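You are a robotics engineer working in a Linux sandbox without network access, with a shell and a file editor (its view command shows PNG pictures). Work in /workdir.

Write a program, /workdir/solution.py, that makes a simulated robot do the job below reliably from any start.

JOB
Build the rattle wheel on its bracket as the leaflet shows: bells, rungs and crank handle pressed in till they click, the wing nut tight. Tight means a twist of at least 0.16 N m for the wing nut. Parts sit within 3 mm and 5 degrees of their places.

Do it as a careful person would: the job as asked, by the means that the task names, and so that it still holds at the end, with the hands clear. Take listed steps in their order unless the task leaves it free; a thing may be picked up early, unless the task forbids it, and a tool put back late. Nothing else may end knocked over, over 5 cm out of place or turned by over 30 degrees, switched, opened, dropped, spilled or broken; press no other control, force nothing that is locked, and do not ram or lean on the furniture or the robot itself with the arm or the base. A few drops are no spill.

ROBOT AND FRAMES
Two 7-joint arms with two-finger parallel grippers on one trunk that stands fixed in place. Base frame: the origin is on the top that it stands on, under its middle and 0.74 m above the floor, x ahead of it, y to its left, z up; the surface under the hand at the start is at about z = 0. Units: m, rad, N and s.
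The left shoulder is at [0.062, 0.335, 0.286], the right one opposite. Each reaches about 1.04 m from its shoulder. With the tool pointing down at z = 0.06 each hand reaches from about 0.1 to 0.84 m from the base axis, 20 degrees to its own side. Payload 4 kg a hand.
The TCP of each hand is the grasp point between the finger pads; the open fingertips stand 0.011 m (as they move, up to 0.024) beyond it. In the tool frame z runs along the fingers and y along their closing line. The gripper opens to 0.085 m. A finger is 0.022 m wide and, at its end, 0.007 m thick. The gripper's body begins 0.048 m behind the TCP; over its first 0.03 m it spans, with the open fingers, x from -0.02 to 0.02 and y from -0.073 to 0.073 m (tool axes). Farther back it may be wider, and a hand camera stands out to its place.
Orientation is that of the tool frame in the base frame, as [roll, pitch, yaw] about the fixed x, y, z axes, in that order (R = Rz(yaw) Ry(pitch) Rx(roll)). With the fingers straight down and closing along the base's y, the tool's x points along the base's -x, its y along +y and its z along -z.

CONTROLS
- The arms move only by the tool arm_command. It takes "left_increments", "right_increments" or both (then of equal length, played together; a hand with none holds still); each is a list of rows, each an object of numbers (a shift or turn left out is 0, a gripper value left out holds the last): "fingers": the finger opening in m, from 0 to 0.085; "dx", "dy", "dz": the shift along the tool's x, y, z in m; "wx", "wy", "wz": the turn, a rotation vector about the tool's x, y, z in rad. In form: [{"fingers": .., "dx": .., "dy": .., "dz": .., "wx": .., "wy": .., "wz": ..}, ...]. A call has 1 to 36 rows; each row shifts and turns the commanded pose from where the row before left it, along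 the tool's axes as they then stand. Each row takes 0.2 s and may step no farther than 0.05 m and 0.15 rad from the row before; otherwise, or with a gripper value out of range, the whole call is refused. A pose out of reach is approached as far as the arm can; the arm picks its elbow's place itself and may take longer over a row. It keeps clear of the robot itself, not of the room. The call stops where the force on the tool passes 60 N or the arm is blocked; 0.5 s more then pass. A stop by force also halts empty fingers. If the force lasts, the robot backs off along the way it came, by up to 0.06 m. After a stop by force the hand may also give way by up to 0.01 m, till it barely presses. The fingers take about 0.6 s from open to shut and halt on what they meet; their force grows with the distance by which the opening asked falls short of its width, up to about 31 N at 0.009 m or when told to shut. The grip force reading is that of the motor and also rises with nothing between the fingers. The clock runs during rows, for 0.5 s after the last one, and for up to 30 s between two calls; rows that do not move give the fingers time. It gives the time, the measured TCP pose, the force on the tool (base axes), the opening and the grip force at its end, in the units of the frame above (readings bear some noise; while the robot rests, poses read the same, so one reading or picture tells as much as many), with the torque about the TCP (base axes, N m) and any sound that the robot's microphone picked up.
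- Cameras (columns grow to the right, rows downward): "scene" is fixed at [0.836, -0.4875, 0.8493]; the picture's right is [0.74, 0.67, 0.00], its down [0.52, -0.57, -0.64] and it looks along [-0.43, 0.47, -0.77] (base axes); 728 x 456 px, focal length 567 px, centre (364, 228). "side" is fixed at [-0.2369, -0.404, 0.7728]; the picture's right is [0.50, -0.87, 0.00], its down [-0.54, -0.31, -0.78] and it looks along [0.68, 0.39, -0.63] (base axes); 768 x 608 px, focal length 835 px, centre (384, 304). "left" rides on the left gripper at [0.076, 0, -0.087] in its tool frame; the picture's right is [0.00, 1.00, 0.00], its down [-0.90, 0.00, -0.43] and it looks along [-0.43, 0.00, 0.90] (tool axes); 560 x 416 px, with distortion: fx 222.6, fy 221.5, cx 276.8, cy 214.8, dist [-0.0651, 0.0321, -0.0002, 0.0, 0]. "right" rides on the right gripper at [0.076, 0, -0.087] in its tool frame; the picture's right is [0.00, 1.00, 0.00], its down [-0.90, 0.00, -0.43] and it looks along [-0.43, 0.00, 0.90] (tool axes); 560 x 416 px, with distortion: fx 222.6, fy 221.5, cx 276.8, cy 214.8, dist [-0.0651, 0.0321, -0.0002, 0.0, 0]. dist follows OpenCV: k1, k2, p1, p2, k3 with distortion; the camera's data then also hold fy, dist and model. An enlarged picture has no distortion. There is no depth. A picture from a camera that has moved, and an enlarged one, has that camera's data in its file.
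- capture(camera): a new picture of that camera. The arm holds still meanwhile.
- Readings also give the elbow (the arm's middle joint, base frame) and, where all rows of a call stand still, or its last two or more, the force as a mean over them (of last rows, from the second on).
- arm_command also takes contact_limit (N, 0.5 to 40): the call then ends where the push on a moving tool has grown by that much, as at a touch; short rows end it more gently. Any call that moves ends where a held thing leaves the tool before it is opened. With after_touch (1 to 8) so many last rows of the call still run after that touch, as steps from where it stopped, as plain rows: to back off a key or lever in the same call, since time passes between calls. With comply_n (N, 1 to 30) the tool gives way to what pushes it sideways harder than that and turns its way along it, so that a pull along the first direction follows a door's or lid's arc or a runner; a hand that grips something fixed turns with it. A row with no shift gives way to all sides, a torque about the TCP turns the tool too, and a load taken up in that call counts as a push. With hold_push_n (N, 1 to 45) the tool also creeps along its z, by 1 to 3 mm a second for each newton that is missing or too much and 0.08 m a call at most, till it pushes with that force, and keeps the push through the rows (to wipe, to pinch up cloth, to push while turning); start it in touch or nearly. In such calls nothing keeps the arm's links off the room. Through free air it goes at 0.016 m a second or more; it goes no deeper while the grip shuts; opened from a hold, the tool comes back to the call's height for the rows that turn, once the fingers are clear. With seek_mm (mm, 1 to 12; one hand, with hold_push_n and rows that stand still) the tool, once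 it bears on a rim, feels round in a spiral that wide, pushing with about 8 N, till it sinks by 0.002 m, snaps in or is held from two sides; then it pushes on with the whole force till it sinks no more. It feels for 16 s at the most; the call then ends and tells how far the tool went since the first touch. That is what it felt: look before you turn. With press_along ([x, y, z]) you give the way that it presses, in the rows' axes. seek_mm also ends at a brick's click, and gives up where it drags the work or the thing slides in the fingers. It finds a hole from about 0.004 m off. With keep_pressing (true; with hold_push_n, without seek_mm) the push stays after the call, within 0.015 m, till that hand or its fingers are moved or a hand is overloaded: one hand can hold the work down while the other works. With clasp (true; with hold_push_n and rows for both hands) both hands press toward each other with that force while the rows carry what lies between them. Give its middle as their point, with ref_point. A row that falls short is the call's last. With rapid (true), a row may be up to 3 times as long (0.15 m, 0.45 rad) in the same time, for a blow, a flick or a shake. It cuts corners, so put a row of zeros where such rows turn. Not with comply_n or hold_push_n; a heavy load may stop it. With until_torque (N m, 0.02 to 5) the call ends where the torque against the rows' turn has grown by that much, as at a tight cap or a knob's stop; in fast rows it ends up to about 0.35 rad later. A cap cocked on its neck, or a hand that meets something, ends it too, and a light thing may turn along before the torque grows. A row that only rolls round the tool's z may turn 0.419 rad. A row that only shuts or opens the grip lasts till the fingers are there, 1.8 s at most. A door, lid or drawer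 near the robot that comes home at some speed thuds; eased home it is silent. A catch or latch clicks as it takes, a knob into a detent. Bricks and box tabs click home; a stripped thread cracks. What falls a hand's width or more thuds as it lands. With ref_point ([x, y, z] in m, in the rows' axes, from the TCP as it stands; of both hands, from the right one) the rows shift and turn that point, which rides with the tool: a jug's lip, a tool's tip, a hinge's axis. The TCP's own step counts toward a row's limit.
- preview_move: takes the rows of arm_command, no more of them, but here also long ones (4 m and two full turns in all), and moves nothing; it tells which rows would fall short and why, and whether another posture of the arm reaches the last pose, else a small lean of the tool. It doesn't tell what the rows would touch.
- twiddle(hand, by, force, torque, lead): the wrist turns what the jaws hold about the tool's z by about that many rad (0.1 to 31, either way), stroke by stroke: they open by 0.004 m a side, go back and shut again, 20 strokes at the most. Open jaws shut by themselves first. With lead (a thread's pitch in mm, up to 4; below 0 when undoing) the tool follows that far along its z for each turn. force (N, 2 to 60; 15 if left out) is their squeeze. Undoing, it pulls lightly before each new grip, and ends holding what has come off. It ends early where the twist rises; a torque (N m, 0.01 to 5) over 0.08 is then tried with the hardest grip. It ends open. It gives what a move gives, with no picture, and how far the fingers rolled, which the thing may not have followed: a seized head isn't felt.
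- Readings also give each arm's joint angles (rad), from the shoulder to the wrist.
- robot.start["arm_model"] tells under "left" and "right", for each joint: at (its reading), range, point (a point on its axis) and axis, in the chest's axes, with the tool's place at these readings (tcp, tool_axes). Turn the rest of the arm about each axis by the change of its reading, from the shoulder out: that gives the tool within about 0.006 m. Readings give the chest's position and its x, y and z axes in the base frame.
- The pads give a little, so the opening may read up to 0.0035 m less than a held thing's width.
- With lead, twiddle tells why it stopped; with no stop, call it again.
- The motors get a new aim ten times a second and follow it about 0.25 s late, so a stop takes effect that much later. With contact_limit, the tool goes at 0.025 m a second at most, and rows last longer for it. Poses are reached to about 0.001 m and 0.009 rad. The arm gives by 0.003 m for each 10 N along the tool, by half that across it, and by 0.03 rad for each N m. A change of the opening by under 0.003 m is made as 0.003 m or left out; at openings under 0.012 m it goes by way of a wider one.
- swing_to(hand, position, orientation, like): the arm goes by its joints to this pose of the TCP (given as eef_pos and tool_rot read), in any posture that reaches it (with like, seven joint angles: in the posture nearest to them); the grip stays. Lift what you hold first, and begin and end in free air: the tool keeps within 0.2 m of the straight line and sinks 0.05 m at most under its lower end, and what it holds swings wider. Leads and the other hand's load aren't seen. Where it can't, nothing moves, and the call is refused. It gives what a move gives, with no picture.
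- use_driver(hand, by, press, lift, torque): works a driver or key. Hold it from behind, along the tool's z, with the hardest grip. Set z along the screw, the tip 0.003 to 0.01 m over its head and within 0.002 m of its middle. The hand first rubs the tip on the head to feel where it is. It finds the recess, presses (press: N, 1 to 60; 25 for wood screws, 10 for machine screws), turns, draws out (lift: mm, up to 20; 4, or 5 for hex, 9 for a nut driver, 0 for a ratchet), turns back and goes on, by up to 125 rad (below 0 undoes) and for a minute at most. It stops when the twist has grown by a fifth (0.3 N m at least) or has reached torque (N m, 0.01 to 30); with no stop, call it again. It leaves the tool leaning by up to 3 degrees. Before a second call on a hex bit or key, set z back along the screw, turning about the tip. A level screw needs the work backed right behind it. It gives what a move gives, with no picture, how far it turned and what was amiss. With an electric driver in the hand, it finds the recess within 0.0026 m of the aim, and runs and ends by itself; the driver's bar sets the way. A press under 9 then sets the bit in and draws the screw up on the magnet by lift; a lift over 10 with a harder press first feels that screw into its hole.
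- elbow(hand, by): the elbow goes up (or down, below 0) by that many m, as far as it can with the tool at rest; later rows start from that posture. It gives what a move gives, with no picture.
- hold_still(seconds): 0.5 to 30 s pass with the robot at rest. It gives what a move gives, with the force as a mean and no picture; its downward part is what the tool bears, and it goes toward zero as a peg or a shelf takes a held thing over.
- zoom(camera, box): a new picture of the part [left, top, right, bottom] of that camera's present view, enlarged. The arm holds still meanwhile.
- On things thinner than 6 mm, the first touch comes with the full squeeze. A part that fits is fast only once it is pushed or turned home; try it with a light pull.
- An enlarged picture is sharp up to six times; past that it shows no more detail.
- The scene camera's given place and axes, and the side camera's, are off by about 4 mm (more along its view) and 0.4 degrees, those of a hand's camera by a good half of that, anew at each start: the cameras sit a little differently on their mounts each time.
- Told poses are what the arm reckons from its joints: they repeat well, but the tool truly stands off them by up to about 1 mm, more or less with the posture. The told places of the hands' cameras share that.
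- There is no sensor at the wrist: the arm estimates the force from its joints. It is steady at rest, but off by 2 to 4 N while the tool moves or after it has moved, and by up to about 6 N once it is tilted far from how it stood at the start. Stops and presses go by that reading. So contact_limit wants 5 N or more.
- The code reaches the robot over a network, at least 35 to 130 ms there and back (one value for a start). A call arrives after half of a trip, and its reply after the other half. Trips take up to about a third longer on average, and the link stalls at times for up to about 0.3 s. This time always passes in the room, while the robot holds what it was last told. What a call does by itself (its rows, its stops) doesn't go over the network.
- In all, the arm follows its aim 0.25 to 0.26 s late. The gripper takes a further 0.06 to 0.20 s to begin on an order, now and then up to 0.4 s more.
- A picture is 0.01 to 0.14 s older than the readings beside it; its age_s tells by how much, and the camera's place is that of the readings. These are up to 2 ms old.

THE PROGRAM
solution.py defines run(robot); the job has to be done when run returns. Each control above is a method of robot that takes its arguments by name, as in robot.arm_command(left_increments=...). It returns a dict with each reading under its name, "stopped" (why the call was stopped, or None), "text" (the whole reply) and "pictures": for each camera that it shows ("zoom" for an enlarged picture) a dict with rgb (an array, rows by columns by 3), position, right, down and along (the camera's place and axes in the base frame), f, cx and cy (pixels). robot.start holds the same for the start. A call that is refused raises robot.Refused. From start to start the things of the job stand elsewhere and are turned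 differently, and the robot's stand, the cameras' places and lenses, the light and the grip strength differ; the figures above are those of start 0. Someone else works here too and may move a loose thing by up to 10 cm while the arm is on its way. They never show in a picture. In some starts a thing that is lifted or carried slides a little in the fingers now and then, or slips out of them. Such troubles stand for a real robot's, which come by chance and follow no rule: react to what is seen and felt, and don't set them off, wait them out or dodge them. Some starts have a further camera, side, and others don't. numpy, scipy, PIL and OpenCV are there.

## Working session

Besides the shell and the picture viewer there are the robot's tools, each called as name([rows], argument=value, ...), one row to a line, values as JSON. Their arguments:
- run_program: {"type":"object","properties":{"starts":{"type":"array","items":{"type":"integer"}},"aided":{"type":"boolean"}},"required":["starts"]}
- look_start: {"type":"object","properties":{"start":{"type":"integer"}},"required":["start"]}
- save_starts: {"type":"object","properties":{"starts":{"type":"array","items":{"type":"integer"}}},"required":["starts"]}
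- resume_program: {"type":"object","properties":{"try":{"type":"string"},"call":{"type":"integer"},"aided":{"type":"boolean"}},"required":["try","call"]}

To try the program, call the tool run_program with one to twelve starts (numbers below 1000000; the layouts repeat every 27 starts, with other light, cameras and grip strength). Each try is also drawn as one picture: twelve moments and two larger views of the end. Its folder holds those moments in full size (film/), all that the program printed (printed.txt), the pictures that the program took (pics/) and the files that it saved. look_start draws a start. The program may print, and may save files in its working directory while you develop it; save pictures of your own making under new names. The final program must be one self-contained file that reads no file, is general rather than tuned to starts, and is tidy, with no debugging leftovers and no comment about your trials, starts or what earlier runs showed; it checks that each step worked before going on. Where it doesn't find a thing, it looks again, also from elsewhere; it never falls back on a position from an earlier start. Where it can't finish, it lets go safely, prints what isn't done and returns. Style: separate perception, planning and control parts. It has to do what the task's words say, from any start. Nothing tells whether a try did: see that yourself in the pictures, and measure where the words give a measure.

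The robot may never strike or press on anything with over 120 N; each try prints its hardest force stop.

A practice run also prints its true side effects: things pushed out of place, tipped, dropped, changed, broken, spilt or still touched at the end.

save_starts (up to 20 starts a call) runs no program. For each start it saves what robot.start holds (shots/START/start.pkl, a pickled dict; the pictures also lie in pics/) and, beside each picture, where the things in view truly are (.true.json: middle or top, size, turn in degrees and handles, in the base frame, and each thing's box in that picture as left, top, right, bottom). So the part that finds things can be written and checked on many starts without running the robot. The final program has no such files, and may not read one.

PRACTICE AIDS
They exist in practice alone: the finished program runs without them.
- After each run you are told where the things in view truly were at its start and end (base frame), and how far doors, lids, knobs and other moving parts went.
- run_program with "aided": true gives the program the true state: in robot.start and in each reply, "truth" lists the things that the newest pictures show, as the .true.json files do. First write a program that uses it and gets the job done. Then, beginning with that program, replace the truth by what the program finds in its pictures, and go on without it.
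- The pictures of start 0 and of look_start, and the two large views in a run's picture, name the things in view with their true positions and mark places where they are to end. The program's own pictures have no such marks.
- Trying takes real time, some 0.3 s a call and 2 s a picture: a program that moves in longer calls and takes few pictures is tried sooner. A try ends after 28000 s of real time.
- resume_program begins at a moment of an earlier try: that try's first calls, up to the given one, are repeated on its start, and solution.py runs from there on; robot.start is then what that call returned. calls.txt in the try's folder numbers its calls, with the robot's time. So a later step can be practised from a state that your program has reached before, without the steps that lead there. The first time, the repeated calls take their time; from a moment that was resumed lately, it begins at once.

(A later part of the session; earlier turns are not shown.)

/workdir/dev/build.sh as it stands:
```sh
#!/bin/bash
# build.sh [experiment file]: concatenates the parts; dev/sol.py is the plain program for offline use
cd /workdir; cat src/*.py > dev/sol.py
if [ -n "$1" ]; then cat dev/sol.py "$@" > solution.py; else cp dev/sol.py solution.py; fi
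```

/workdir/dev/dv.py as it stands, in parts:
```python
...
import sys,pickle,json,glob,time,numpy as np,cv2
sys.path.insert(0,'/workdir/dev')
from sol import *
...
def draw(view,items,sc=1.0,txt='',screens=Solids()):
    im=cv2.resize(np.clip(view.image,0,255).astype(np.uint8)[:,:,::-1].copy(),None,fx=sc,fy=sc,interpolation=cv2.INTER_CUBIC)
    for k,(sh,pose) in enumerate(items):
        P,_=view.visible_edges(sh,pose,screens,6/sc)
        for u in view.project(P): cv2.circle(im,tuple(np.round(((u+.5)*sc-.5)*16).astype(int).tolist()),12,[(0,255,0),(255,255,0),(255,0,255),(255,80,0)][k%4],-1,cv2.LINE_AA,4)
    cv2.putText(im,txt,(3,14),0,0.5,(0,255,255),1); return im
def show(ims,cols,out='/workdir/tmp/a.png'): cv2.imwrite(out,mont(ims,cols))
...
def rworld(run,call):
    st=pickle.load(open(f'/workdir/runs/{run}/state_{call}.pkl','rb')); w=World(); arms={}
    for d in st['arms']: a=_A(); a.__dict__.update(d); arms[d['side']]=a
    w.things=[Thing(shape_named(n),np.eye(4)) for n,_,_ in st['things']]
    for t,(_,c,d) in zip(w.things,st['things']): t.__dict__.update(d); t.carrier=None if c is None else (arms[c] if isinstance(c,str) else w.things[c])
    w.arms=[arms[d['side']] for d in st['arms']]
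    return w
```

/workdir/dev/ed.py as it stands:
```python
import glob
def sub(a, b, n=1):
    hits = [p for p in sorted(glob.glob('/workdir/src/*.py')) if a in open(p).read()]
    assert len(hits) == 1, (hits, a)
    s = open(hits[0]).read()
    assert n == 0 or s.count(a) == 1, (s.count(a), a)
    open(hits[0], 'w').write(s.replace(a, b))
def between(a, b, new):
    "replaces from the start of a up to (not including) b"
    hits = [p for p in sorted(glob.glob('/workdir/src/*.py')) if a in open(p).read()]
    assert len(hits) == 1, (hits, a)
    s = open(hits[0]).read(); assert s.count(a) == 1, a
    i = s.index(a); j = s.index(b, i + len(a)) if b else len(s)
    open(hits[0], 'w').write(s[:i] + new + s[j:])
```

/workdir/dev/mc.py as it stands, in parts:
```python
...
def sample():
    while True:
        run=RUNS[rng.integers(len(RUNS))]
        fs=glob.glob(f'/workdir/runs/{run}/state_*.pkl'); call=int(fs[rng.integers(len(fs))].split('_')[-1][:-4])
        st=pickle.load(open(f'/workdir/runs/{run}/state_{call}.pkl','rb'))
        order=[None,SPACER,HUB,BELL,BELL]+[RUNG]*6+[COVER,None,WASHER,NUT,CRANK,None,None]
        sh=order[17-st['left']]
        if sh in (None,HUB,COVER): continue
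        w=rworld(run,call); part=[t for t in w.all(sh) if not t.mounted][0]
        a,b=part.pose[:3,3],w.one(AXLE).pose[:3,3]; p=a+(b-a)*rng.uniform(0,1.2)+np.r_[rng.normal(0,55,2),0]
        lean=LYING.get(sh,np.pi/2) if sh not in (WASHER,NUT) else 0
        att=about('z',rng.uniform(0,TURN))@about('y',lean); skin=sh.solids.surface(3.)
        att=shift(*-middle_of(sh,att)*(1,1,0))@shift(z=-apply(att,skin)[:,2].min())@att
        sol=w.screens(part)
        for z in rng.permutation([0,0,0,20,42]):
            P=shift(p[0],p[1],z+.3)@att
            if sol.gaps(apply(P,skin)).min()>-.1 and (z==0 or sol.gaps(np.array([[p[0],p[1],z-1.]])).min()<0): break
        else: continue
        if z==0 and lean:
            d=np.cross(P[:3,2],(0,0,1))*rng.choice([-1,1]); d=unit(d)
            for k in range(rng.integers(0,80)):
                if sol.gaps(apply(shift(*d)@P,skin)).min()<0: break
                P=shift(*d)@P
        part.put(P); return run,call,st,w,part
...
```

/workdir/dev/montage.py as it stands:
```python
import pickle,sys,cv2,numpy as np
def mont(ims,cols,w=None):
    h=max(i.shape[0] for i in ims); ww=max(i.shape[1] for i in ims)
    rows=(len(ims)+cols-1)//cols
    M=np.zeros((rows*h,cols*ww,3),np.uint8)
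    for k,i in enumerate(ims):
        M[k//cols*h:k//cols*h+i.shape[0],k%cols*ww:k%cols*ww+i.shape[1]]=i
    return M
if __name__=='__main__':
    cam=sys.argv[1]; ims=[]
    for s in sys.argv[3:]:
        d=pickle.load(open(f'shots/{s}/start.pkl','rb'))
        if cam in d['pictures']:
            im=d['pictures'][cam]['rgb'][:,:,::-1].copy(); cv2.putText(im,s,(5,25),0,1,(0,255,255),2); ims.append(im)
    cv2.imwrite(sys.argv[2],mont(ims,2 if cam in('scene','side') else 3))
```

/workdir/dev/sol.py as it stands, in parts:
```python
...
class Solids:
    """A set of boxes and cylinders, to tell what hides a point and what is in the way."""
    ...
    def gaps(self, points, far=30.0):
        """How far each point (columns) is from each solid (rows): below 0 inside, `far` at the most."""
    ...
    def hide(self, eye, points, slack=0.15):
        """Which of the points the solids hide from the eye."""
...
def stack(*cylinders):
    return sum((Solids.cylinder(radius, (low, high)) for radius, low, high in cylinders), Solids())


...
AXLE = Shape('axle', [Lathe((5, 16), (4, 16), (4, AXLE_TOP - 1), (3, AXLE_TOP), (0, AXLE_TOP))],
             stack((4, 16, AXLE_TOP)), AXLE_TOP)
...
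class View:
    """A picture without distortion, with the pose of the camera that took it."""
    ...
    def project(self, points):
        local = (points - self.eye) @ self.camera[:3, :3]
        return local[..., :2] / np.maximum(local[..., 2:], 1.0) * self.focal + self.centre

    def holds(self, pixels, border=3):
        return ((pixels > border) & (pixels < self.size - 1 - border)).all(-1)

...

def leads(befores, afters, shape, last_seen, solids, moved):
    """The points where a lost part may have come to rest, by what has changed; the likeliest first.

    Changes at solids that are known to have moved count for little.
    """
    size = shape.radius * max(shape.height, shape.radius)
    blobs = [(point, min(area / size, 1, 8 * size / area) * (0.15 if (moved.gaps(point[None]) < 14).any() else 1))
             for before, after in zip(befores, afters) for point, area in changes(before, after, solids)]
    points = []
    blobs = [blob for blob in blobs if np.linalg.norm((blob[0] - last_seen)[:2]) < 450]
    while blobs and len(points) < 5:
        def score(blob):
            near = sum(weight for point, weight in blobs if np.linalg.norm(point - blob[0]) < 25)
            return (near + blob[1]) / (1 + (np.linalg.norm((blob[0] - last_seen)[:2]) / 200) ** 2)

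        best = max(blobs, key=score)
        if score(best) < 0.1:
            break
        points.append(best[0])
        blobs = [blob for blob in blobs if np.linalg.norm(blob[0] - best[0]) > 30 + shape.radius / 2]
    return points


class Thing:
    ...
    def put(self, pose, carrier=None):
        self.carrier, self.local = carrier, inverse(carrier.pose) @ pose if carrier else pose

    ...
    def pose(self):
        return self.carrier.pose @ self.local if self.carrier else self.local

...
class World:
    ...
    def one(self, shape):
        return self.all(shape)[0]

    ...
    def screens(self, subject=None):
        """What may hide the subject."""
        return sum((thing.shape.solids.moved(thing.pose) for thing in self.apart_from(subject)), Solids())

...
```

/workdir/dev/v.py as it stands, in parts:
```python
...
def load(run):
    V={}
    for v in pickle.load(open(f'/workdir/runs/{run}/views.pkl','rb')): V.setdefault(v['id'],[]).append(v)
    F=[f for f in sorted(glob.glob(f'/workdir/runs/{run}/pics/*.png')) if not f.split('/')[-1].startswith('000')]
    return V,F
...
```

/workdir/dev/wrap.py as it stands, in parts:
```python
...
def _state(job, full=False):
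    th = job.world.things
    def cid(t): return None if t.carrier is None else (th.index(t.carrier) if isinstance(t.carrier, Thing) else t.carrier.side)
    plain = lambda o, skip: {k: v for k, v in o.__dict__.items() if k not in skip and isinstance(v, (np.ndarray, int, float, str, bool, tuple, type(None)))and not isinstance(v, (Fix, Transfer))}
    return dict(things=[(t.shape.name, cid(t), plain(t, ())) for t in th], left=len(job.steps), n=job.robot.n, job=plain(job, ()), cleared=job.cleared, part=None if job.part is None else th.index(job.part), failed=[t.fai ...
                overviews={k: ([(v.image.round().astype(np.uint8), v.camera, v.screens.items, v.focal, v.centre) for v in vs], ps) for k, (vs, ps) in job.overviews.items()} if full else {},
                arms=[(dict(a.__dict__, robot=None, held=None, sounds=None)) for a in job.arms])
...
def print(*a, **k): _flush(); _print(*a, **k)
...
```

```bash
cd /workdir; n=$(grep -n "no way there" runs/033_start61/out.txt | head -1 | cut -d: -f1); sed -n "$((n-8)),$((n+3))p" runs/033_start61/out.txt | cut -c1-200; grep -n "INJECT\|find_part\|leads\|truth.*bell" runs/033_start61/out.txt | cut -c1-150 | head -24; grep -n "swing" runs/033_start55/calls.txt | head -3
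```

```text
  #177 411s l (679.6 -21.5 99.3 h30 t61.8) n12  F[0.7, 0.7, 0.0] Tz0.04 g85.1 q3 1.13 q5 -0.04 q7 -1.52  
    find_part bell pic[63, 64, 65] at [819.  59.  14.] -> (772.8 16.7 1.3 y-3.6 l22.6) sup 0.27 n138 ev -2.1 26.8s
      truth brass bell [905.  44.  10.] yaw 86.0 tilt 90
    leads [[898.0, 39.0, 8.0], [756.0, 138.0, 8.0], [646.0, 15.0, 8.0], [641.0, -39.0, 8.0], [641.0, 207.0, 8.0]] 
  #179 430s l (843.7 135.0 45.4 h-60 t62.2) n16  F[0.8, 3.0, -0.2] Tz0.04 g85.1 q3 0.75 q5 1.09 q7 -1.11  
  #181 432s l (832.0 78.1 94.7 h-30 t32.1) n9  F[-1.6, 0.2, -1.0] Tz0.14 g85.1 q3 1.05 q5 1.72 q7 -2.25  
  #183 434s l (821.6 30.7 110.0 h2 t40.5) n13  F[-1.1, -0.2, -0.4] Tz0.25 g85.1 q3 1.57 q5 1.63 q7 -3.06  ['left hand out of reach, approached as far as the arm can: row 6 (row 6: joint 7 at its end (
  #184 439s l (331.2 445.2 428.4 h-100 t0.2) n21  F[-1.8, -0.6, 0.8] Tz0.10 g85.1 q3 2.06 q5 2.86 q7 -0.53  
bell 1 pressed in: it found no way there; nothing moved
  #186 440s l (330.9 445.3 428.4 h-100 t-0.1) n1  F[-1.9, -0.9, 0.8] Tz0.10 g85.1 q3 2.07 q5 2.87 q7 -0.53  
  #187 443s l (331.3 445.3 473.4 h-100 t-0.1) n6 contact=20 F[-0.7, 0.4, -0.3] Tz0.03 g85.1 q3 2.03 q5 2.88 q7 -0.57  
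  #188 444s l (331.5 445.3 429.7 h-100 t-0.1) n3  F[-2.9, 0.5, 1.5] Tz0.05 g85.1 q3 2.06 q5 2.87 q7 -0.54  
79:INJECT hub disc 0.07
91:    find_part hub disc pic[23, 24, 25] at [815.  59.  29.] -> (819.6 60.4 -0.4 y8.0 l0.3) sup 0.91 n900 ev 13.9 7.1s
128:      truth brass bell [614.  94.  34.] yaw 79.0 tilt 0
129:INJECT bell 0.73
139:    leads [[666.0, -39.0, 47.0], [611.0, 90.0, 26.0], [618.0, -35.0, 8.0]] 
146:    find_part bell pic[38, 39, 40] at [666. -39.  47.] -> (649.4 -33.8 47.4 y11.5 l75.7) sup 0.80 n261 ev 5.6 18.5s
147:      truth brass bell [662. -37.  51.] yaw 93.0 tilt 79
162:      truth brass bell [662. -37.  50.] yaw 93.0 tilt 80
177:    find_part bell pic[48, 49, 50] at [627. 116.  29.] -> (626.3 128.8 29.8 y-174.8 l89.1) sup 0.73 n257 ev 4.5 24.6s
178:      truth brass bell [626. 116.  30.] yaw -1.0 tilt 90
190:      truth brass bell [626. 116.  30.] yaw -1.0 tilt 90
205:    find_part bell pic[56, 57, 58] at [819.  60.  14.] -> (818.9 59.2 0.3 y-9.0 l0.9) sup 0.84 n226 ev 5.9 18.7s
206:      truth brass bell [819.  60.  14.] yaw 90.0 tilt 0
227:    find_part bell pic[63, 64, 65] at [819.  59.  14.] -> (772.8 16.7 1.3 y-3.6 l22.6) sup 0.27 n138 ev -2.1 26.8s
228:      truth brass bell [905.  44.  10.] yaw 86.0 tilt 90
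229:    leads [[898.0, 39.0, 8.0], [756.0, 138.0, 8.0], [646.0, 15.0, 8.0], [641.0, -39.0, 8.0], [641.0, 207.0, 8.0]] 
16:16 69.4 s swing_to
```

```bash
cd /workdir; W=140 dev/ln 033_start61 207 226; python - <<'E'
import pickle,numpy as np
for r,c in (('033_start55',185),('033_start61',198)):
    import glob
    f=max(glob.glob(f'runs/{r}/state_*.pkl'),key=lambda f:int(f.split('_')[-1][:-4]))
    print(pickle.load(open(f,'rb'))['arms'][0]['joints'])
E
```

```text
    plan_transfer cost 2.56 left pick (815.3 59.6 37.4 h-10 t20.0) place (670.8 -15.3 78.9 h-0 t20.0) w20
  #159 382s l (331.5 445.6 429.9 h-100 t0.0) n23  F[-1.7, 0.4, -1.2] Tz0.05 g85.1 q7 2.17  
  #160 384s l swing_to (381.5 444.4 429.9 h-100 t-0.1) n0  F[-2.4, -0.1, -0.6] Tz0.04 g85.1 q7 2.09  
  #161 389s l (801.5 63.3 78.8 h-10 t19.9) n20  F[-1.4, -0.7, -0.7] Tz0.18 g32.0 q7 -0.11  
    locate bell pic[59] (814.6 62.7 0.0 y-10.3 l0.0) sup 0.10 n127 d[-4.8  2.9  0.   0.   0.   0. ]
  #163 390s l (806.2 61.4 61.8 h-10 t19.9) n3  F[-1.4, -1.2, -0.6] Tz0.17 g32.0 q7 -0.11  
  #164 392s l (814.9 60.6 37.7 h-11 t19.9) n6 contact=8 F[-1.7, 0.4, 0.6] Tz-0.01 g32.0 q7 -0.11  
  #165 393s l (814.4 59.7 38.1 h-11 t19.9) n1  F[-1.0, 0.5, 0.4] Tz-0.07 g0.0 q7 -0.11  
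  #166 394s l (814.4 59.7 38.1 h-11 t19.9) n1  F[-1.0, 0.6, 0.5] Tz-0.09 g32.0 q7 -0.11  
bell 1 pressed in: the fingers did not close on the bell
  #167 395s l (814.4 59.7 38.1 h-11 t19.9) n1  F[-1.0, 0.5, 0.4] Tz-0.08 g38.0 q7 -0.11  
  #168 397s l (814.8 60.1 83.0 h-11 t19.9) n6 contact=20 F[-2.2, 0.1, -1.1] Tz0.10 g38.0 q7 -0.11  
  #169 401s l (600.5 -10.6 237.7 h56 t11.9) n13  F[-1.2, 0.0, -1.2] Tz0.11 g85.1 q7 -1.43  
    fit hub disc pic[61] (700.0 -15.3 29.9 y-0.0 l0.0) sup 0.96 n575 d[ 0.   0.4 -0.1  0.   0.  -0. ]
    fit bell pic[62] (674.2 -14.9 41.8 y-0.0 l0.0) sup 0.32 n40 d[ 0.3  0.3 -0.   0.   0.   0. ] best of 2, first 0.11
  #173 406s l (769.8 144.5 76.4 h-60 t48.2) n20  F[-0.9, 0.4, -0.3] Tz0.38 g85.1 q7 0.94  
  #175 408s l (776.5 83.1 119.7 h-30 t15.1) n7  F[0.2, -0.1, 0.5] Tz0.04 g85.1 q7 0.17  
  #177 411s l (679.6 -21.5 99.3 h30 t61.8) n12  F[0.7, 0.7, 0.0] Tz0.04 g85.1 q7 -1.52  
[ 1.232  0.26   2.056  1.531  2.904 -1.733 -0.6  ]
[ 1.176  0.3    2.051  1.531  2.878 -1.747 -0.552]
```

```bash
cd /workdir; grep -n "INJECT\|find_part\|plan_rescue\|plan_push\|^spacer\|locate spacer\|truth.*spacer" runs/033_start56/out.txt | cut -c1-150 | head -44
```

```text
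40:    locate spacer pic[14] (492.7 -121.3 19.4 y-6.3 l0.0) sup 0.79 n290 d[-0.2 -0.2  0.   0.   0.   0. ]
46:      truth axle spacer [ 494. -121.   27.] yaw -96.0 tilt 0
47:INJECT spacer 0.60
49:spacer on the axle: the spacer slipped out of the fingers
63:    find_part spacer pic[20, 21, 22] at [502. -47.  26.] -> (499.0 -41.4 29.3 y6.5 l89.2) sup 0.81 n265 ev 5.9 6.4s
64:      truth axle spacer [502. -48.  30.] yaw 21.0 tilt 90
71:    plan_rescue cost 15.93 right pick (500.2 -44.7 52.1 h111 t9.2) place (488.6 -92.3 51.4 h75 t10.0) w20 14.1s
73:    locate spacer pic[26] (498.3 -41.2 30.0 y7.0 l89.2) sup 0.65 n277 d[-0.  -0.5 -0.4 -0.5  0.   0. ]
79:      truth axle spacer [502. -48.  30.] yaw 21.0 tilt 90
96:    find_part spacer pic[32, 33, 34] at [488. -95.  29.] -> (490.6 -88.4 29.5 y111.6 l91.2) sup 0.81 n292 ev 6.2 6.7s
97:      truth axle spacer [490. -95.  30.] yaw -15.0 tilt 90
98:    plan_rescue cost 11.05 right pick (488.3 -97.3 49.7 h75 t6.2) place (515.1 -134.3 49.0 h15 t5.0) w20 42.9s
100:    locate spacer pic[35] (486.3 -102.0 30.0 y111.1 l88.8) sup 0.60 n287 d[ 0.   0.7 -0.2  0.5 -0.  -0. ]
106:      truth axle spacer [490. -95.  30.] yaw -15.0 tilt 90
123:    find_part spacer pic[41, 42, 43] at [ 517. -134.   29.] -> (510.6 -135.0 28.9 y114.7 l90.6) sup 0.77 n261 ev 5.2 17.4s
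124:      truth axle spacer [ 518. -133.   30.] yaw -75.0 tilt 90
125:    plan_rescue cost 10.91 right pick (521.7 -132.0 49.6 h15 t4.4) place (520.9 -132.7 49.0 h15 t5.0) w20 36.0s
127:    locate spacer pic[44] (526.4 -134.2 30.0 y115.0 l89.4) sup 0.19 n282 d[-0.2  3.4 -1.5 -0.3 -0.   0. ]
132:spacer on the axle: the fingers did not close on the spacer
145:    find_part spacer pic[49, 50, 51] at [ 517. -133.   30.] -> (497.6 -93.0 28.9 y102.1 l89.8) sup 0.77 n244 ev 5.0 8.7s
146:      truth axle spacer [505. -91.  30.] yaw 109.0 tilt 90
150:    find_part spacer pic[52, 53, 54] at [504. -91.  29.] -> (497.0 -93.4 28.5 y-88.4 l92.1) sup 0.77 n276 ev 5.3 11.7s
151:      truth axle spacer [505. -91.  30.] yaw 109.0 tilt 90
158:    plan_rescue cost 22.18 right pick (504.3 -90.9 48.0 h109 t2.1) place (516.7 -133.9 49.2 h15 t0.0) w14 48.7s
160:    locate spacer pic[58] (510.3 -89.4 28.0 y-88.6 l87.9) sup 0.80 n120 d[ 0.1  0.5  0.1  0.2 -0.  -0. ]
166:      truth axle spacer [504. -91.  30.] yaw 109.0 tilt 90
184:    find_part spacer pic[64, 65, 66] at [ 517. -134.   29.] -> (515.8 -127.0 29.1 y32.9 l90.7) sup 0.82 n264 ev 6.1 6.8s
185:      truth axle spacer [ 519. -134.   30.] yaw 15.0 tilt 90
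186:    plan_rescue cost 20.83 right pick (517.6 -134.0 49.9 h14 t0.7) place (516.7 -133.9 49.2 h15 t-0.0) w14 38.0s
188:    locate spacer pic[67] (519.9 -140.6 30.0 y32.8 l89.3) sup 0.74 n168 d[ 0.  -0.6 -0.2  0.2  0.  -0. ]
194:      truth axle spacer [ 519. -134.   30.] yaw 14.0 tilt 90
211:    find_part spacer pic[73, 74, 75] at [ 517. -134.   29.] -> (518.5 -140.3 28.0 y-177.9 l87.0) sup 0.77 n278 ev 5.3 6.8s
212:      truth axle spacer [ 518. -134.   30.] yaw 16.0 tilt 90
213:    plan_rescue cost 21.36 right pick (517.0 -134.5 48.1 h15 t-3.0) place (516.7 -133.9 49.2 h15 t-0.0) w14 31.8s
215:    locate spacer pic[76] (517.7 -140.6 28.0 y-178.7 l87.0) sup 0.77 n172 d[ 0.2  0.9 -0.1  0.8 -0.2 -0. ]
221:      truth axle spacer [ 518. -133.   30.] yaw 15.0 tilt 89
238:    find_part spacer pic[82, 83, 84] at [ 517. -134.   29.] -> (515.8 -127.5 29.0 y11.5 l89.8) sup 0.81 n255 ev 5.7 7.0s
239:      truth axle spacer [ 518. -134.   30.] yaw 15.0 tilt 90
240:    plan_rescue cost 20.83 right pick (517.5 -134.3 49.8 h14 t-0.2) place (516.7 -133.9 49.2 h15 t0.0) w14 41.2s
242:    locate spacer pic[85] (516.0 -127.1 30.0 y12.1 l89.8) sup 0.73 n172 d[ 0.   0.3 -0.4 -0.6  0.   0. ]
248:      truth axle spacer [ 518. -134.   30.] yaw 14.0 tilt 90
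265:    find_part spacer pic[91, 92, 93] at [ 517. -134.   29.] -> (515.1 -126.7 28.8 y18.5 l90.2) sup 0.84 n251 ev 6.1 7.3s
266:      truth axle spacer [ 518. -133.   30.] yaw 15.0 tilt 90
267:    plan_rescue cost 20.82 right pick (516.9 -133.5 49.8 h14 t0.2) place (516.7 -133.9 49.2 h15 t-0.0) w14 36.2s
```

```bash
cd /workdir; grep -n "INJECT\|find_part\|plan_rescue\|plan_push\|^hub\|locate hub\|truth.*hub" runs/033_start63/out.txt | cut -c1-150 | head -30; grep "^hub" runs/033_start63/out.txt | cut -c1-200
```

```text
47:    locate hub disc pic[13] (313.4 -111.8 0.0 y20.9 l0.0) sup 0.86 n113 d[1.9 2.4 0.  0.  0.  0.3]
68:    locate hub disc pic[18] (313.9 -111.7 0.0 y20.8 l0.0) sup 0.86 n113 d[2.4 2.2 0.  0.  0.  0.1]
72:    locate hub disc pic[19] (313.2 -111.6 -0.9 y20.7 l0.0) sup 0.93 n426 d[ 1.7  2.6 -0.9  0.   0.   0. ]
75:    locate hub disc pic[20] (313.2 -111.7 -1.0 y140.7 l0.0) sup 0.91 n419 d[-0.1  0.1 -0.1  0.   0.  -0. ]
81:      truth hub disc [ 313. -111.   29.] yaw -69.0 tilt 0
82:INJECT hub disc 0.52
84:hub disc on the axle: the hub disc slipped out of the fingers
95:    find_part hub disc pic[24, 25, 26] at [330. -48.   8.] -> (340.8 -28.0 11.2 y9.4 l11.6) sup 0.86 n1057 ev 13.3 5.7s
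96:      truth hub disc [335. -28.  40.] yaw -81.0 tilt 11
100:    find_part hub disc pic[27, 28, 29] at [335. -28.  40.] -> (340.7 -28.2 11.1 y9.6 l11.8) sup 0.92 n934 ev 14.5 11.9s
101:      truth hub disc [335. -28.  40.] yaw -81.0 tilt 11
105:    plan_rescue -> None 8.0s
106:    plan_push -> ok 2.2s
118:    find_part hub disc pic[33, 34, 35] at [323.  -7.  40.] -> (340.7 -27.8 11.2 y9.5 l11.7) sup 0.91 n962 ev 14.2 9.1s
119:      truth hub disc [335. -28.  40.] yaw -81.0 tilt 11
120:    plan_rescue -> None 8.7s
121:    plan_push -> ok 2.1s
133:    find_part hub disc pic[38, 39, 40] at [324.  -7.  40.] -> (340.7 -27.9 11.3 y9.5 l11.6) sup 0.90 n959 ev 14.0 18.9s
134:      truth hub disc [335. -28.  40.] yaw -81.0 tilt 11
139:    find_part hub disc pic[41, 42, 43] at [324.  -7.   8.] -> (340.8 -27.9 11.3 y-170.5 l11.8) sup 0.89 n1067 ev 14.5 14.9s
140:      truth hub disc [335. -28.  40.] yaw -81.0 tilt 11
144:    find_part hub disc pic[44, 45, 46] at [335. -28.  40.] -> (340.8 -27.9 11.1 y9.5 l11.8) sup 0.90 n933 ev 13.8 16.0s
145:      truth hub disc [335. -28.  40.] yaw -81.0 tilt 11
154:    find_part hub disc pic[48, 49, 50] at [331. -84.   8.] -> (340.9 -28.9 11.6 y129.5 l12.1) sup 0.68 n1202 ev 8.0 7.0s
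155:      truth hub disc [335. -28.  40.] yaw -81.0 tilt 11
159:    find_part hub disc pic[51, 52, 53] at [335. -28.  40.] -> (341.0 -27.9 11.6 y9.6 l11.9) sup 0.91 n931 ev 14.0 16.5s
160:      truth hub disc [335. -28.  40.] yaw -81.0 tilt 11
164:    find_part hub disc pic[54, 55, 56] at [234.  -7.   8.] -> (266.5 -27.7 37.5 y-74.0 l40.2) sup 0.21 n1034 ev -7.7 9.4s
165:      truth hub disc [335. -28.  40.] yaw -81.0 tilt 11
169:    find_part hub disc pic[57, 58, 59] at [324.  83.   8.] -> (308.4 79.6 29.2 y20.3 l27.0) sup 0.21 n1129 ev -8.0 7.0s
hub disc on the axle: the hub disc slipped out of the fingers
hub disc on the axle: the hub disc could not be taken
hub disc on the axle: the right arm was stopped: stopped in row 1 (right hand): the arm was blocked (arm near the robot's body); the commanded pose is now the measured one
hub disc on the axle: the hub disc could not be taken
hub disc on the axle: the hub disc could not be taken
```

```bash
cd /workdir; W=150 dev/ln 033_start63 106 112; cat > tmp/e.py <<'E'
import sys; sys.path.insert(0,'/workdir/dev')
from ed import *
sub("""def leads(befores""","""def bare_spots(view, middle, radius, screens):
    \"\"\"Spots around a point where nothing but the table's wood shows within a radius, known things aside.\"\"\"
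    steps = np.arange(-42, 43) * 10.0
    grid = np.stack(np.meshgrid(steps, steps, [0.0]), -1)[:, :, 0] + middle * (1, 1, 0)
    points = grid.reshape(-1, 3)
    colours = view.colours(points) + 1
    known = screens.gaps(points, 12).min(0) < 12
    seen = view.holds(view.project(points)) & ~known & ~(screens + view.screens).hide(view.eye, points)
    ratios = colours / np.median(colours[seen & (np.linalg.norm(points - middle, axis=1) < 180)], axis=0)
    bare = seen & (np.abs(np.log(ratios.mean(1))) < 0.55) & (np.ptp(np.log(ratios), axis=1) < 0.25)

    def share(marked, reach):
        disc_mask = cv2.getStructuringElement(cv2.MORPH_ELLIPSE, (2 * int(reach / 10) + 1,) * 2).astype(np.float32)
        return cv2.filter2D(marked.reshape(grid.shape[:2]).astype(np.float32), -1, disc_mask / disc_mask.sum(),
                            borderType=cv2.BORDER_CONSTANT)

    good = (share(bare, radius) > 0.93) & (share(bare | known, radius + 35) > 0.88)
    return list(grid[good])


def leads(befores""")
E
python tmp/e.py; dev/build.sh dev/wrap.py; cat > tmp/t.py <<'E'
import sys; sys.path.insert(0,'dev')
from dv import *
ims=[]
for run in ['033_start58','033_start61','033_start66','033_start55','033_start56','033_start63','032_start37','032_start30','032_start33','032_start35','032_start38','032_start40']:
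    f=max(glob.glob(f'runs/{run}/state_*.pkl'),key=lambda f:int(f.split('_')[-1][:-4])); call=int(f.split('_')[-1][:-4])
    st=pickle.load(open(f,'rb')); w=rworld(run,call)
    k=[k for k in st['overviews'] if k!='fixed'][0]; (i,cam,s,fo,c),=st['overviews'][k][0]
    for t,p in zip(w.things,st['overviews'][k][1]): t.put(p)
    v=View(dict(rgb=i,f=fo,cx=c[0]+.5,cy=c[1]+.5),cam,Solids(s))
    im=draw(v,[],0.8,run[-7:]); t=time.time()
    for r,col,sz in ((30,(0,255,0),1),(65,(255,0,0),2)):
        P=bare_spots(v,w.one(AXLE).pose[:3,3],r,w.screens())
        for p in P: cv2.circle(im,tuple((v.project(p)*.8).astype(int).tolist()),sz,col,-1)
    ims.append(im)
print(time.time()-t); show(ims,4)
E
python tmp/t.py
```

```text
    plan_push -> ok 2.2s
  #79 182s r (394.2 -131.8 70.8 h165 t0.4) n12  F[-0.7, 0.3, 1.2] Tz-0.03 g0.0 q7 1.91  
  #80 185s r (394.6 -131.8 25.4 h165 t0.0) n10 contact=8 F[0.0, 0.1, 2.0] Tz0.27 g0.0 q7 1.84  
  #81 186s r (382.7 -110.7 26.0 h165 t0.0) n4 contact=8 F[-1.4, -0.1, 0.4] Tz0.17 g0.0 q7 1.78  
  #82 188s r (383.0 -110.8 70.9 h165 t0.0) n6  F[0.1, -0.3, -0.1] Tz-0.07 g0.0 q7 1.86  
  #83 191s r (469.7 -36.4 237.3 h90 t12.0) n12  F[-1.2, -1.3, 0.1] Tz0.02 g85.2 q7 1.01  
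0.12747812271118164
```

View /workdir/tmp/a.png

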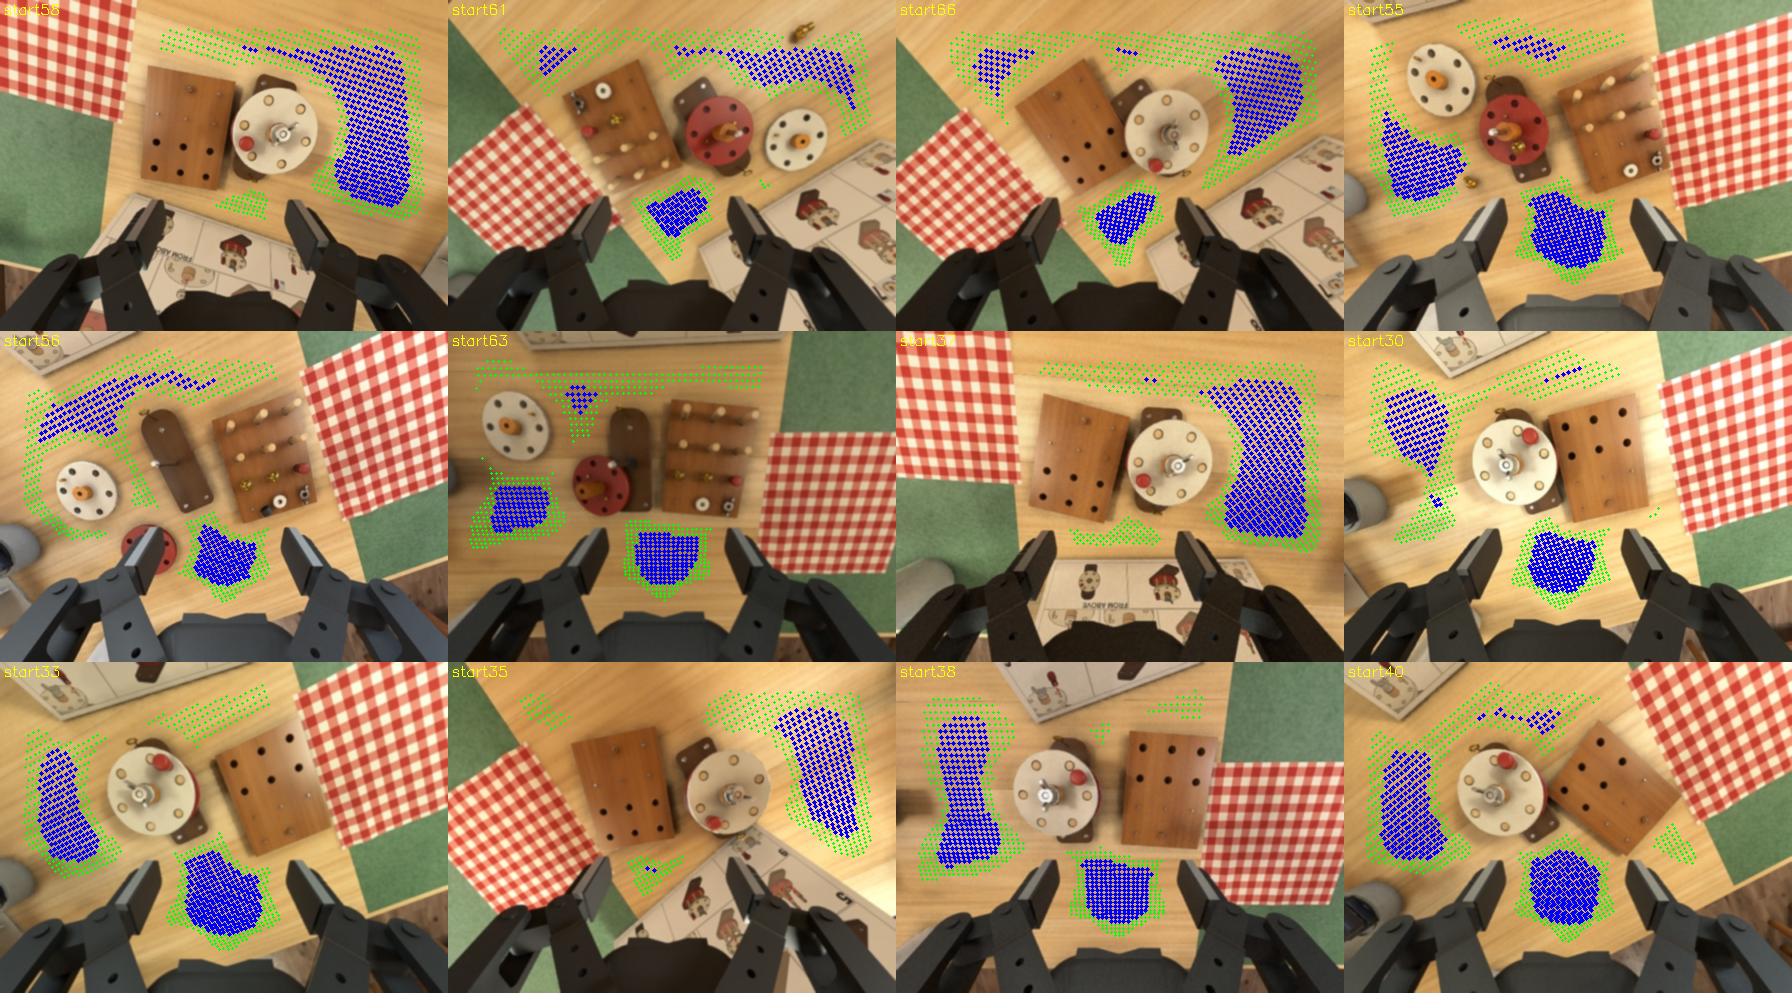

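```bash
cd /workdir && wc -l src/*.py dev/wrap.py dev/x_*.py && cat dev/build.sh dev/wrap.py dev/x_drop.py dev/x_noside.py
```

```text
   251 src/10_geometry.py
   148 src/20_models.py
   331 src/30_perception.py
   169 src/35_search.py
    93 src/40_world.py
   449 src/50_planning.py
   200 src/60_control.py
   357 src/70_observer.py
   162 src/80_handler.py
   430 src/90_job.py
   141 dev/wrap.py
    16 dev/x_drop.py
     8 dev/x_noside.py
  2755 total
#!/bin/bash
# build.sh [experiment file]: concatenates the parts; dev/sol.py is the plain program for offline use
cd /workdir; cat src/*.py > dev/sol.py
if [ -n "$1" ]; then cat dev/sol.py "$@" > solution.py; else cp dev/sol.py solution.py; fi


# ---------------- dev wrapper (not part of the final program) ----------------
import sys, os, pickle, time, traceback, copyreg, json
np.set_printoptions(precision=2, suppress=True, linewidth=200)
_G = globals()
def _x(p): return '(%.1f %.1f %.1f y%.1f l%.1f)' % (*p[:3, 3], yaw_of(p) / DEG, lean_of(p) / DEG)
def _t(p): return '(%.1f %.1f %.1f h%.0f t%.1f)' % (*p[:3, 3], wrap(heading_of(p)) / DEG, np.sign(p[2, 0]) * (180 - lean_of(p) / DEG))
class _Proxy:
    def __init__(s, robot, n0=0):
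        s._r, s.start, s.Refused, s.n, s.last, s.truth = robot, robot.start, robot.Refused, n0, robot.start, None
        s.pic = 0; s.drop = None; s._w = None
    def __getattr__(s, name):
        f = getattr(s._r, name)
        def call(**kw):
            s.n += 1
            dropped = False
            if name == 'arm_command' and s.drop is not None:
                key = [k for k in kw if k.endswith('increments')][0]; rows = [dict(x) for x in kw[key]]
                i = min(int(s.drop[0] * len(rows)), len(rows) - 1); rows[i]['fingers'] = min(0.085, s.drop[1])
                rows = (rows + [{'dz': 0.0}] * 4)[:i + 3]; rows[-1]['fingers'] = 0.0; rows[-1].update({k: 0.0 for k in rows[-1] if k != 'fingers'})
                kw[key] = (rows + [{'dz': 0.0}])[:36]; s.drop = None; dropped = True
            r = f(**kw)
            if dropped: r['stopped'] = 'DROPPED: the held thing left the tool'
            s.truth = r.get('truth', s.truth)
            if 'pictures' in r and r['pictures']:
                s.pic += 1
                for p in r['pictures'].values(): p['_id'] = s.pic
                w = [t for t in r.get('truth') or [] if 'disc' in t['name'] and t['centre'][2] > 0.05 and t['centre'][2] < 0.105]
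                if w and name == 'zoom' and [t['yaw'] for t in w] != getattr(s, '_w', None): s._w = [t['yaw'] for t in w]; print('      true wheel', ' '.join('%s %.0f' % (t['name'][:3], t['yaw'] + 30) for t in w))
            if 'clock' in r:
                s.last = r
                h = kw.get('hand') or ('left' if 'left_increments' in kw else 'right')
                rows = kw.get(h + '_increments', [])
                p = shift(*np.array(r[h + '_eef_pos']) * 1e3); p[:3, :3] = Rotation.from_euler('xyz', r[h + '_tool_rot']).as_matrix()
                extra = [l[:150] for l in r['text'].split('\n') if not l.startswith(('left_', 'right_', 'right joints', 'left joints', 'chest', 'clock', 'stopped'))]
                opt = ' '.join('%s=%s' % (k[:7], v) for k, v in kw.items() if not k.endswith('increments') and k not in ('press_along', 'hand', 'position', 'orientation', 'like'))
                q = r[h + '_joint angles']
                print('  #%d %.0fs %s%s %s n%d %s F%s Tz%.2f g%.1f q3 %.2f q5 %.2f q7 %.2f %s %s' % (s.n, r['clock'], h[0], '' if name == 'arm_command' else ' ' + name, _t(p), len(rows), opt, r[h + '_ft_force'], r[h + '_torque'][2], r[h + '_finger_gap'] * 1e3, q[2], q[4], q[6], (r['stopped'] or '')[:110], extra or ''))
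            return r
        return call
def _shape_by_name(n): return next(v for v in _G.values() if isinstance(v, Shape) and v.name == n and v is not FULL_HOLDER)
def _state(job, full=False):
    th = job.world.things
    def cid(t): return None if t.carrier is None else (th.index(t.carrier) if isinstance(t.carrier, Thing) else t.carrier.side)
    plain = lambda o, skip: {k: v for k, v in o.__dict__.items() if k not in skip and isinstance(v, (np.ndarray, int, float, str, bool, tuple, type(None)))and not isinstance(v, (Fix, Transfer))}
    return dict(things=[(t.shape.name, cid(t), plain(t, ())) for t in th], left=len(job.steps), n=job.robot.n, job=plain(job, ()), cleared=job.cleared, part=None if job.part is None else th.index(job.part), failed=[t.failed for t in th],
                overviews={k: ([(v.image.round().astype(np.uint8), v.camera, v.screens.items, v.focal, v.centre) for v in vs], ps) for k, (vs, ps) in job.overviews.items()} if full else {},
                arms=[(dict(a.__dict__, robot=None, held=None, sounds=None)) for a in job.arms])
def _restore(job, st):
    job.world.things = [Thing(_shape_by_name(n), np.eye(4)) for n, _, _ in st['things']]
    by = {a.side: a for a in job.arms}; job.arms = [by[a['side']] for a in st['arms']]
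    for a, d in zip(job.arms, st['arms']): a.__dict__.update(dict(d, robot=job.robot, sounds=job.sounds))
    for t, (_, c, d) in zip(job.world.things, st['things']):
        t.__dict__.update(d); t.carrier = None if c is None else (by[c] if isinstance(c, str) else job.world.things[c])
    job.__dict__.update(st['job']); job.steps = job.steps[len(job.steps) - st['left']:]
    job.cleared = st.get('cleared', []); job.part = None if st.get('part') is None else job.world.things[st['part']]
    for t, f in zip(job.world.things, st.get('failed', [])): t.failed = f
    for k, (vs, ps) in st.get('overviews', {}).items():
        job.overviews[k] = Overview([View(dict(rgb=i, f=f, cx=c[0] + .5, cy=c[1] + .5), cam, Solids(s)) for i, cam, s, f, c in vs], ps)
_VIEWS = []
_view_init = View.__init__
def _vi(self, picture, camera=None, screens=Solids()):
    _view_init(self, picture, camera, screens); self.id = picture.get('_id', 0); self.fits = []
    _VIEWS.append(dict(id=self.id, camera=self.camera, screens=screens.items, f=picture['f'], cx=picture['cx'], cy=picture['cy'], fits=self.fits))
View.__init__ = _vi
_depth = [0]
_pend = []
_print = print
def _flush():
    if _pend:
        b = max(_pend, key=lambda x: x[1]); n = len(_pend); first = _pend[0][1]; _pend.clear(); _print(b[2] + (' best of %d, first %.2f' % (n, first) if n > 1 else ''))
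def print(*a, **k): _flush(); _print(*a, **k)
def _fitline(key, s, line):
    if _pend and _pend[0][0] != key: _flush()
    _pend.append((key, s, line))
def _trace(name):
    f = _G[name]
    def g(*a, **k):
        _depth[0] += 1; t = time.time()
        try: r = f(*a, **k)
        finally: _depth[0] -= 1
        if _depth[0] == 0:
            dt = ' %.1fs' % (time.time() - t) if time.time() - t > .5 else ''
            if name == 'find_part': print('    find_part %s pic%s at %s -> %s sup %.2f n%d ev %.1f%s' % (a[1].name, [v.id for v in a[0]], np.round(a[2]), _x(r.pose), r.support, r.count, evidence(r), dt)); _truth(_JOB[0], a[1].name, r.pose if r.count else shift(*a[2]))
            elif isinstance(r, Fix):
                vs = a[0] if isinstance(a[0], list) else [a[0]]
                d = untwist(inverse(a[2]) @ r.pose)
                _fitline((name, a[1].name, vs[0].id), r.support, '    %s %s pic%s %s sup %.2f n%d d%s%s' % (name, a[1].name, [v.id for v in vs], _x(r.pose), r.support, r.count, np.round(d * [1, 1, 1, 1 / DEG, 1 / DEG, 1 / DEG], 1), dt))
                scr = k.get('screens', next((x for x in a if isinstance(x, Solids)), Solids()))
                for v in vs: v.fits.append(dict(name=a[1].name, guess=a[2], pose=r.pose, support=r.support, screens=scr.items, pts=v.project(v.visible_edges(a[1], r.pose, scr, 6)[0])))
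            elif isinstance(r, Transfer): print('    %s cost %.2f %s pick %s place %s w%.0f%s' % (name, r.cost, r.arm.side, _t(a[2].pose @ r.grasp), _t(r.goal @ r.grasp), r.width, dt))
            elif name == 'leads': print('    leads', np.round(r).tolist(), dt)
            elif name == 'find_on_table': print('    find', a[1].name, [('%.2f' % s, _x(p)) for s, p in r[:1]], ['%.2f' % s for s, p in r[1:4]], dt)
            elif name == 'calibrate_mount': print('    mount', r[0][:3, 3] - CAMERA_MOUNT[:3, 3], untwist(inverse(CAMERA_MOUNT) @ r[0])[3:] * 1e3, _x(r[1]), r[2:])
            elif r is None or dt: print('    %s -> %s%s' % (name, 'None' if r is None else 'ok', dt))
        return r
    _G[name] = g
for _n in ('fit', 'locate', 'find_on_table', 'turn_to_pegs', 'calibrate_mount', 'plan_transfer', 'plan_stance', 'plan_stroke', 'plan_rescue', 'plan_push', 'find_part', 'leads', 'turn_to_riders', 'plan_set_down', 'plan_views', 'come_to_rest') + tuple(_G.get('_MORE', ())): _trace(_n)
def _truth(job, name, near):
    T = [t for t in job.robot.truth or [] if name in t['name']]
    for t in sorted(T, key=lambda t: np.linalg.norm(np.array(t['centre']) * 1e3 - near[:3, 3]))[:1]:
        print('      truth', t['name'], np.round(np.array(t['centre']) * 1e3), 'yaw', t.get('yaw'), 'tilt', t.get('tilt'))
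class _Steps(list):
    def pop(s, i):
        r = list.pop(s, i); job = s.job
        print('== done', r[0], 'call', job.robot.n, 'left', len(s), 't', job.robot.last['clock'], 'real %.0f' % (time.time() - _T0))
        pickle.dump(_state(job), open('state_%d.pkl' % job.robot.n, 'wb'))
        return r
_T0 = time.time()
_lih = Handler.look_in_hand
def _lih2(self, f):
    r = _lih(self, f); part = self.arm.held; print('      in hand, expected', _x(part.pose)); _truth(self, part.shape.name, part.pose); return r
Handler.look_in_hand = _lih2
_real_run = run
_job_init = Job.__init__
_JOB = []
def _ji(self, robot):
    _job_init(self, robot); _JOB.append(self); self.steps = _Steps(self.steps); self.steps.job = self
Job.__init__ = _ji
def run(robot):
    out = sys.stdout; sys.stdout = open('out.txt', 'w', buffering=1)
    try:
        if 'RESUME' in _G:
            st = pickle.load(open('/workdir/runs/%s/state_%d.pkl' % RESUME, 'rb'))
            rb = _Proxy(robot, st['n']); s0 = pickle.load(open('/workdir/shots/0/start.pkl', 'rb')); real = rb.start; rb.start = dict(s0, **{k: v for k, v in real.items() if k != 'pictures'})
            job = Job(rb); _restore(job, st); job.steps = _Steps(job.steps); job.steps.job = job
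            if 'AT' in _G:
                rb.n = AT
                for a in job.arms: a.read(real); a.aim = a.pose; a.aim_is_sure = False
            for t in job.world.things:
                if isinstance(t.carrier, Arm): t.carrier.held = t
            (_G.get('experiment') or Job.work)(job)
        elif 'experiment' in _G: experiment(Job(_Proxy(robot)))
        else: _real_run(_Proxy(robot))
    except Exception: traceback.print_exc(file=sys.stdout)
    pickle.dump(_VIEWS, open('views.pkl', 'wb'))
    if _JOB: pickle.dump(_state(_JOB[0], True), open('state_%d.pkl' % _JOB[0].robot.n, 'wb'))
    sys.stdout = out
    L = open('out.txt').read().split('\n')
    print('\n'.join(l[:160] for l in L if not l.startswith(('  ', '== done')))[-300:]); print([l for l in L if l.startswith('== done')][-1:])

# dev only: opens the fingers during some carries, to practise the recovery
import os as _os, re as _re
_m = _re.search(r'(\d+)_start(\d+)', _os.getcwd())
_rng = np.random.default_rng([int(_m.group(1)), int(_m.group(2))] if _m else 0)
_DROPS = set(_rng.choice(13, globals().get('N_DROPS', 3), replace=False).tolist())
_carry0 = Handler.carry
_seen = []
def _carry(self, goal):
    part = self.arm.held
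    if part not in _seen:
        _seen.append(part)
        if len(_seen) - 1 in _DROPS:
            self.robot.drop = (_rng.uniform(0.05, 0.9), (self.arm.gap + 14) / 1000); print('INJECT', part.shape.name, '%.2f' % self.robot.drop[0])
    return _carry0(self, goal)
Handler.carry = _carry

_ji0 = Job.__init__
def _ji1(self, robot):
    import os, re
    _ji0(self, robot)
    m = re.search(r'start(\d+)', os.getcwd()); print('cwd', os.getcwd())
    if m and int(m.group(1)) % 2 or not m and int(robot.start['pictures']['scene']['rgb'].sum()) % 2: self.cameras = ['scene']; print('NO SIDE CAMERA')
Job.__init__ = _ji1
```

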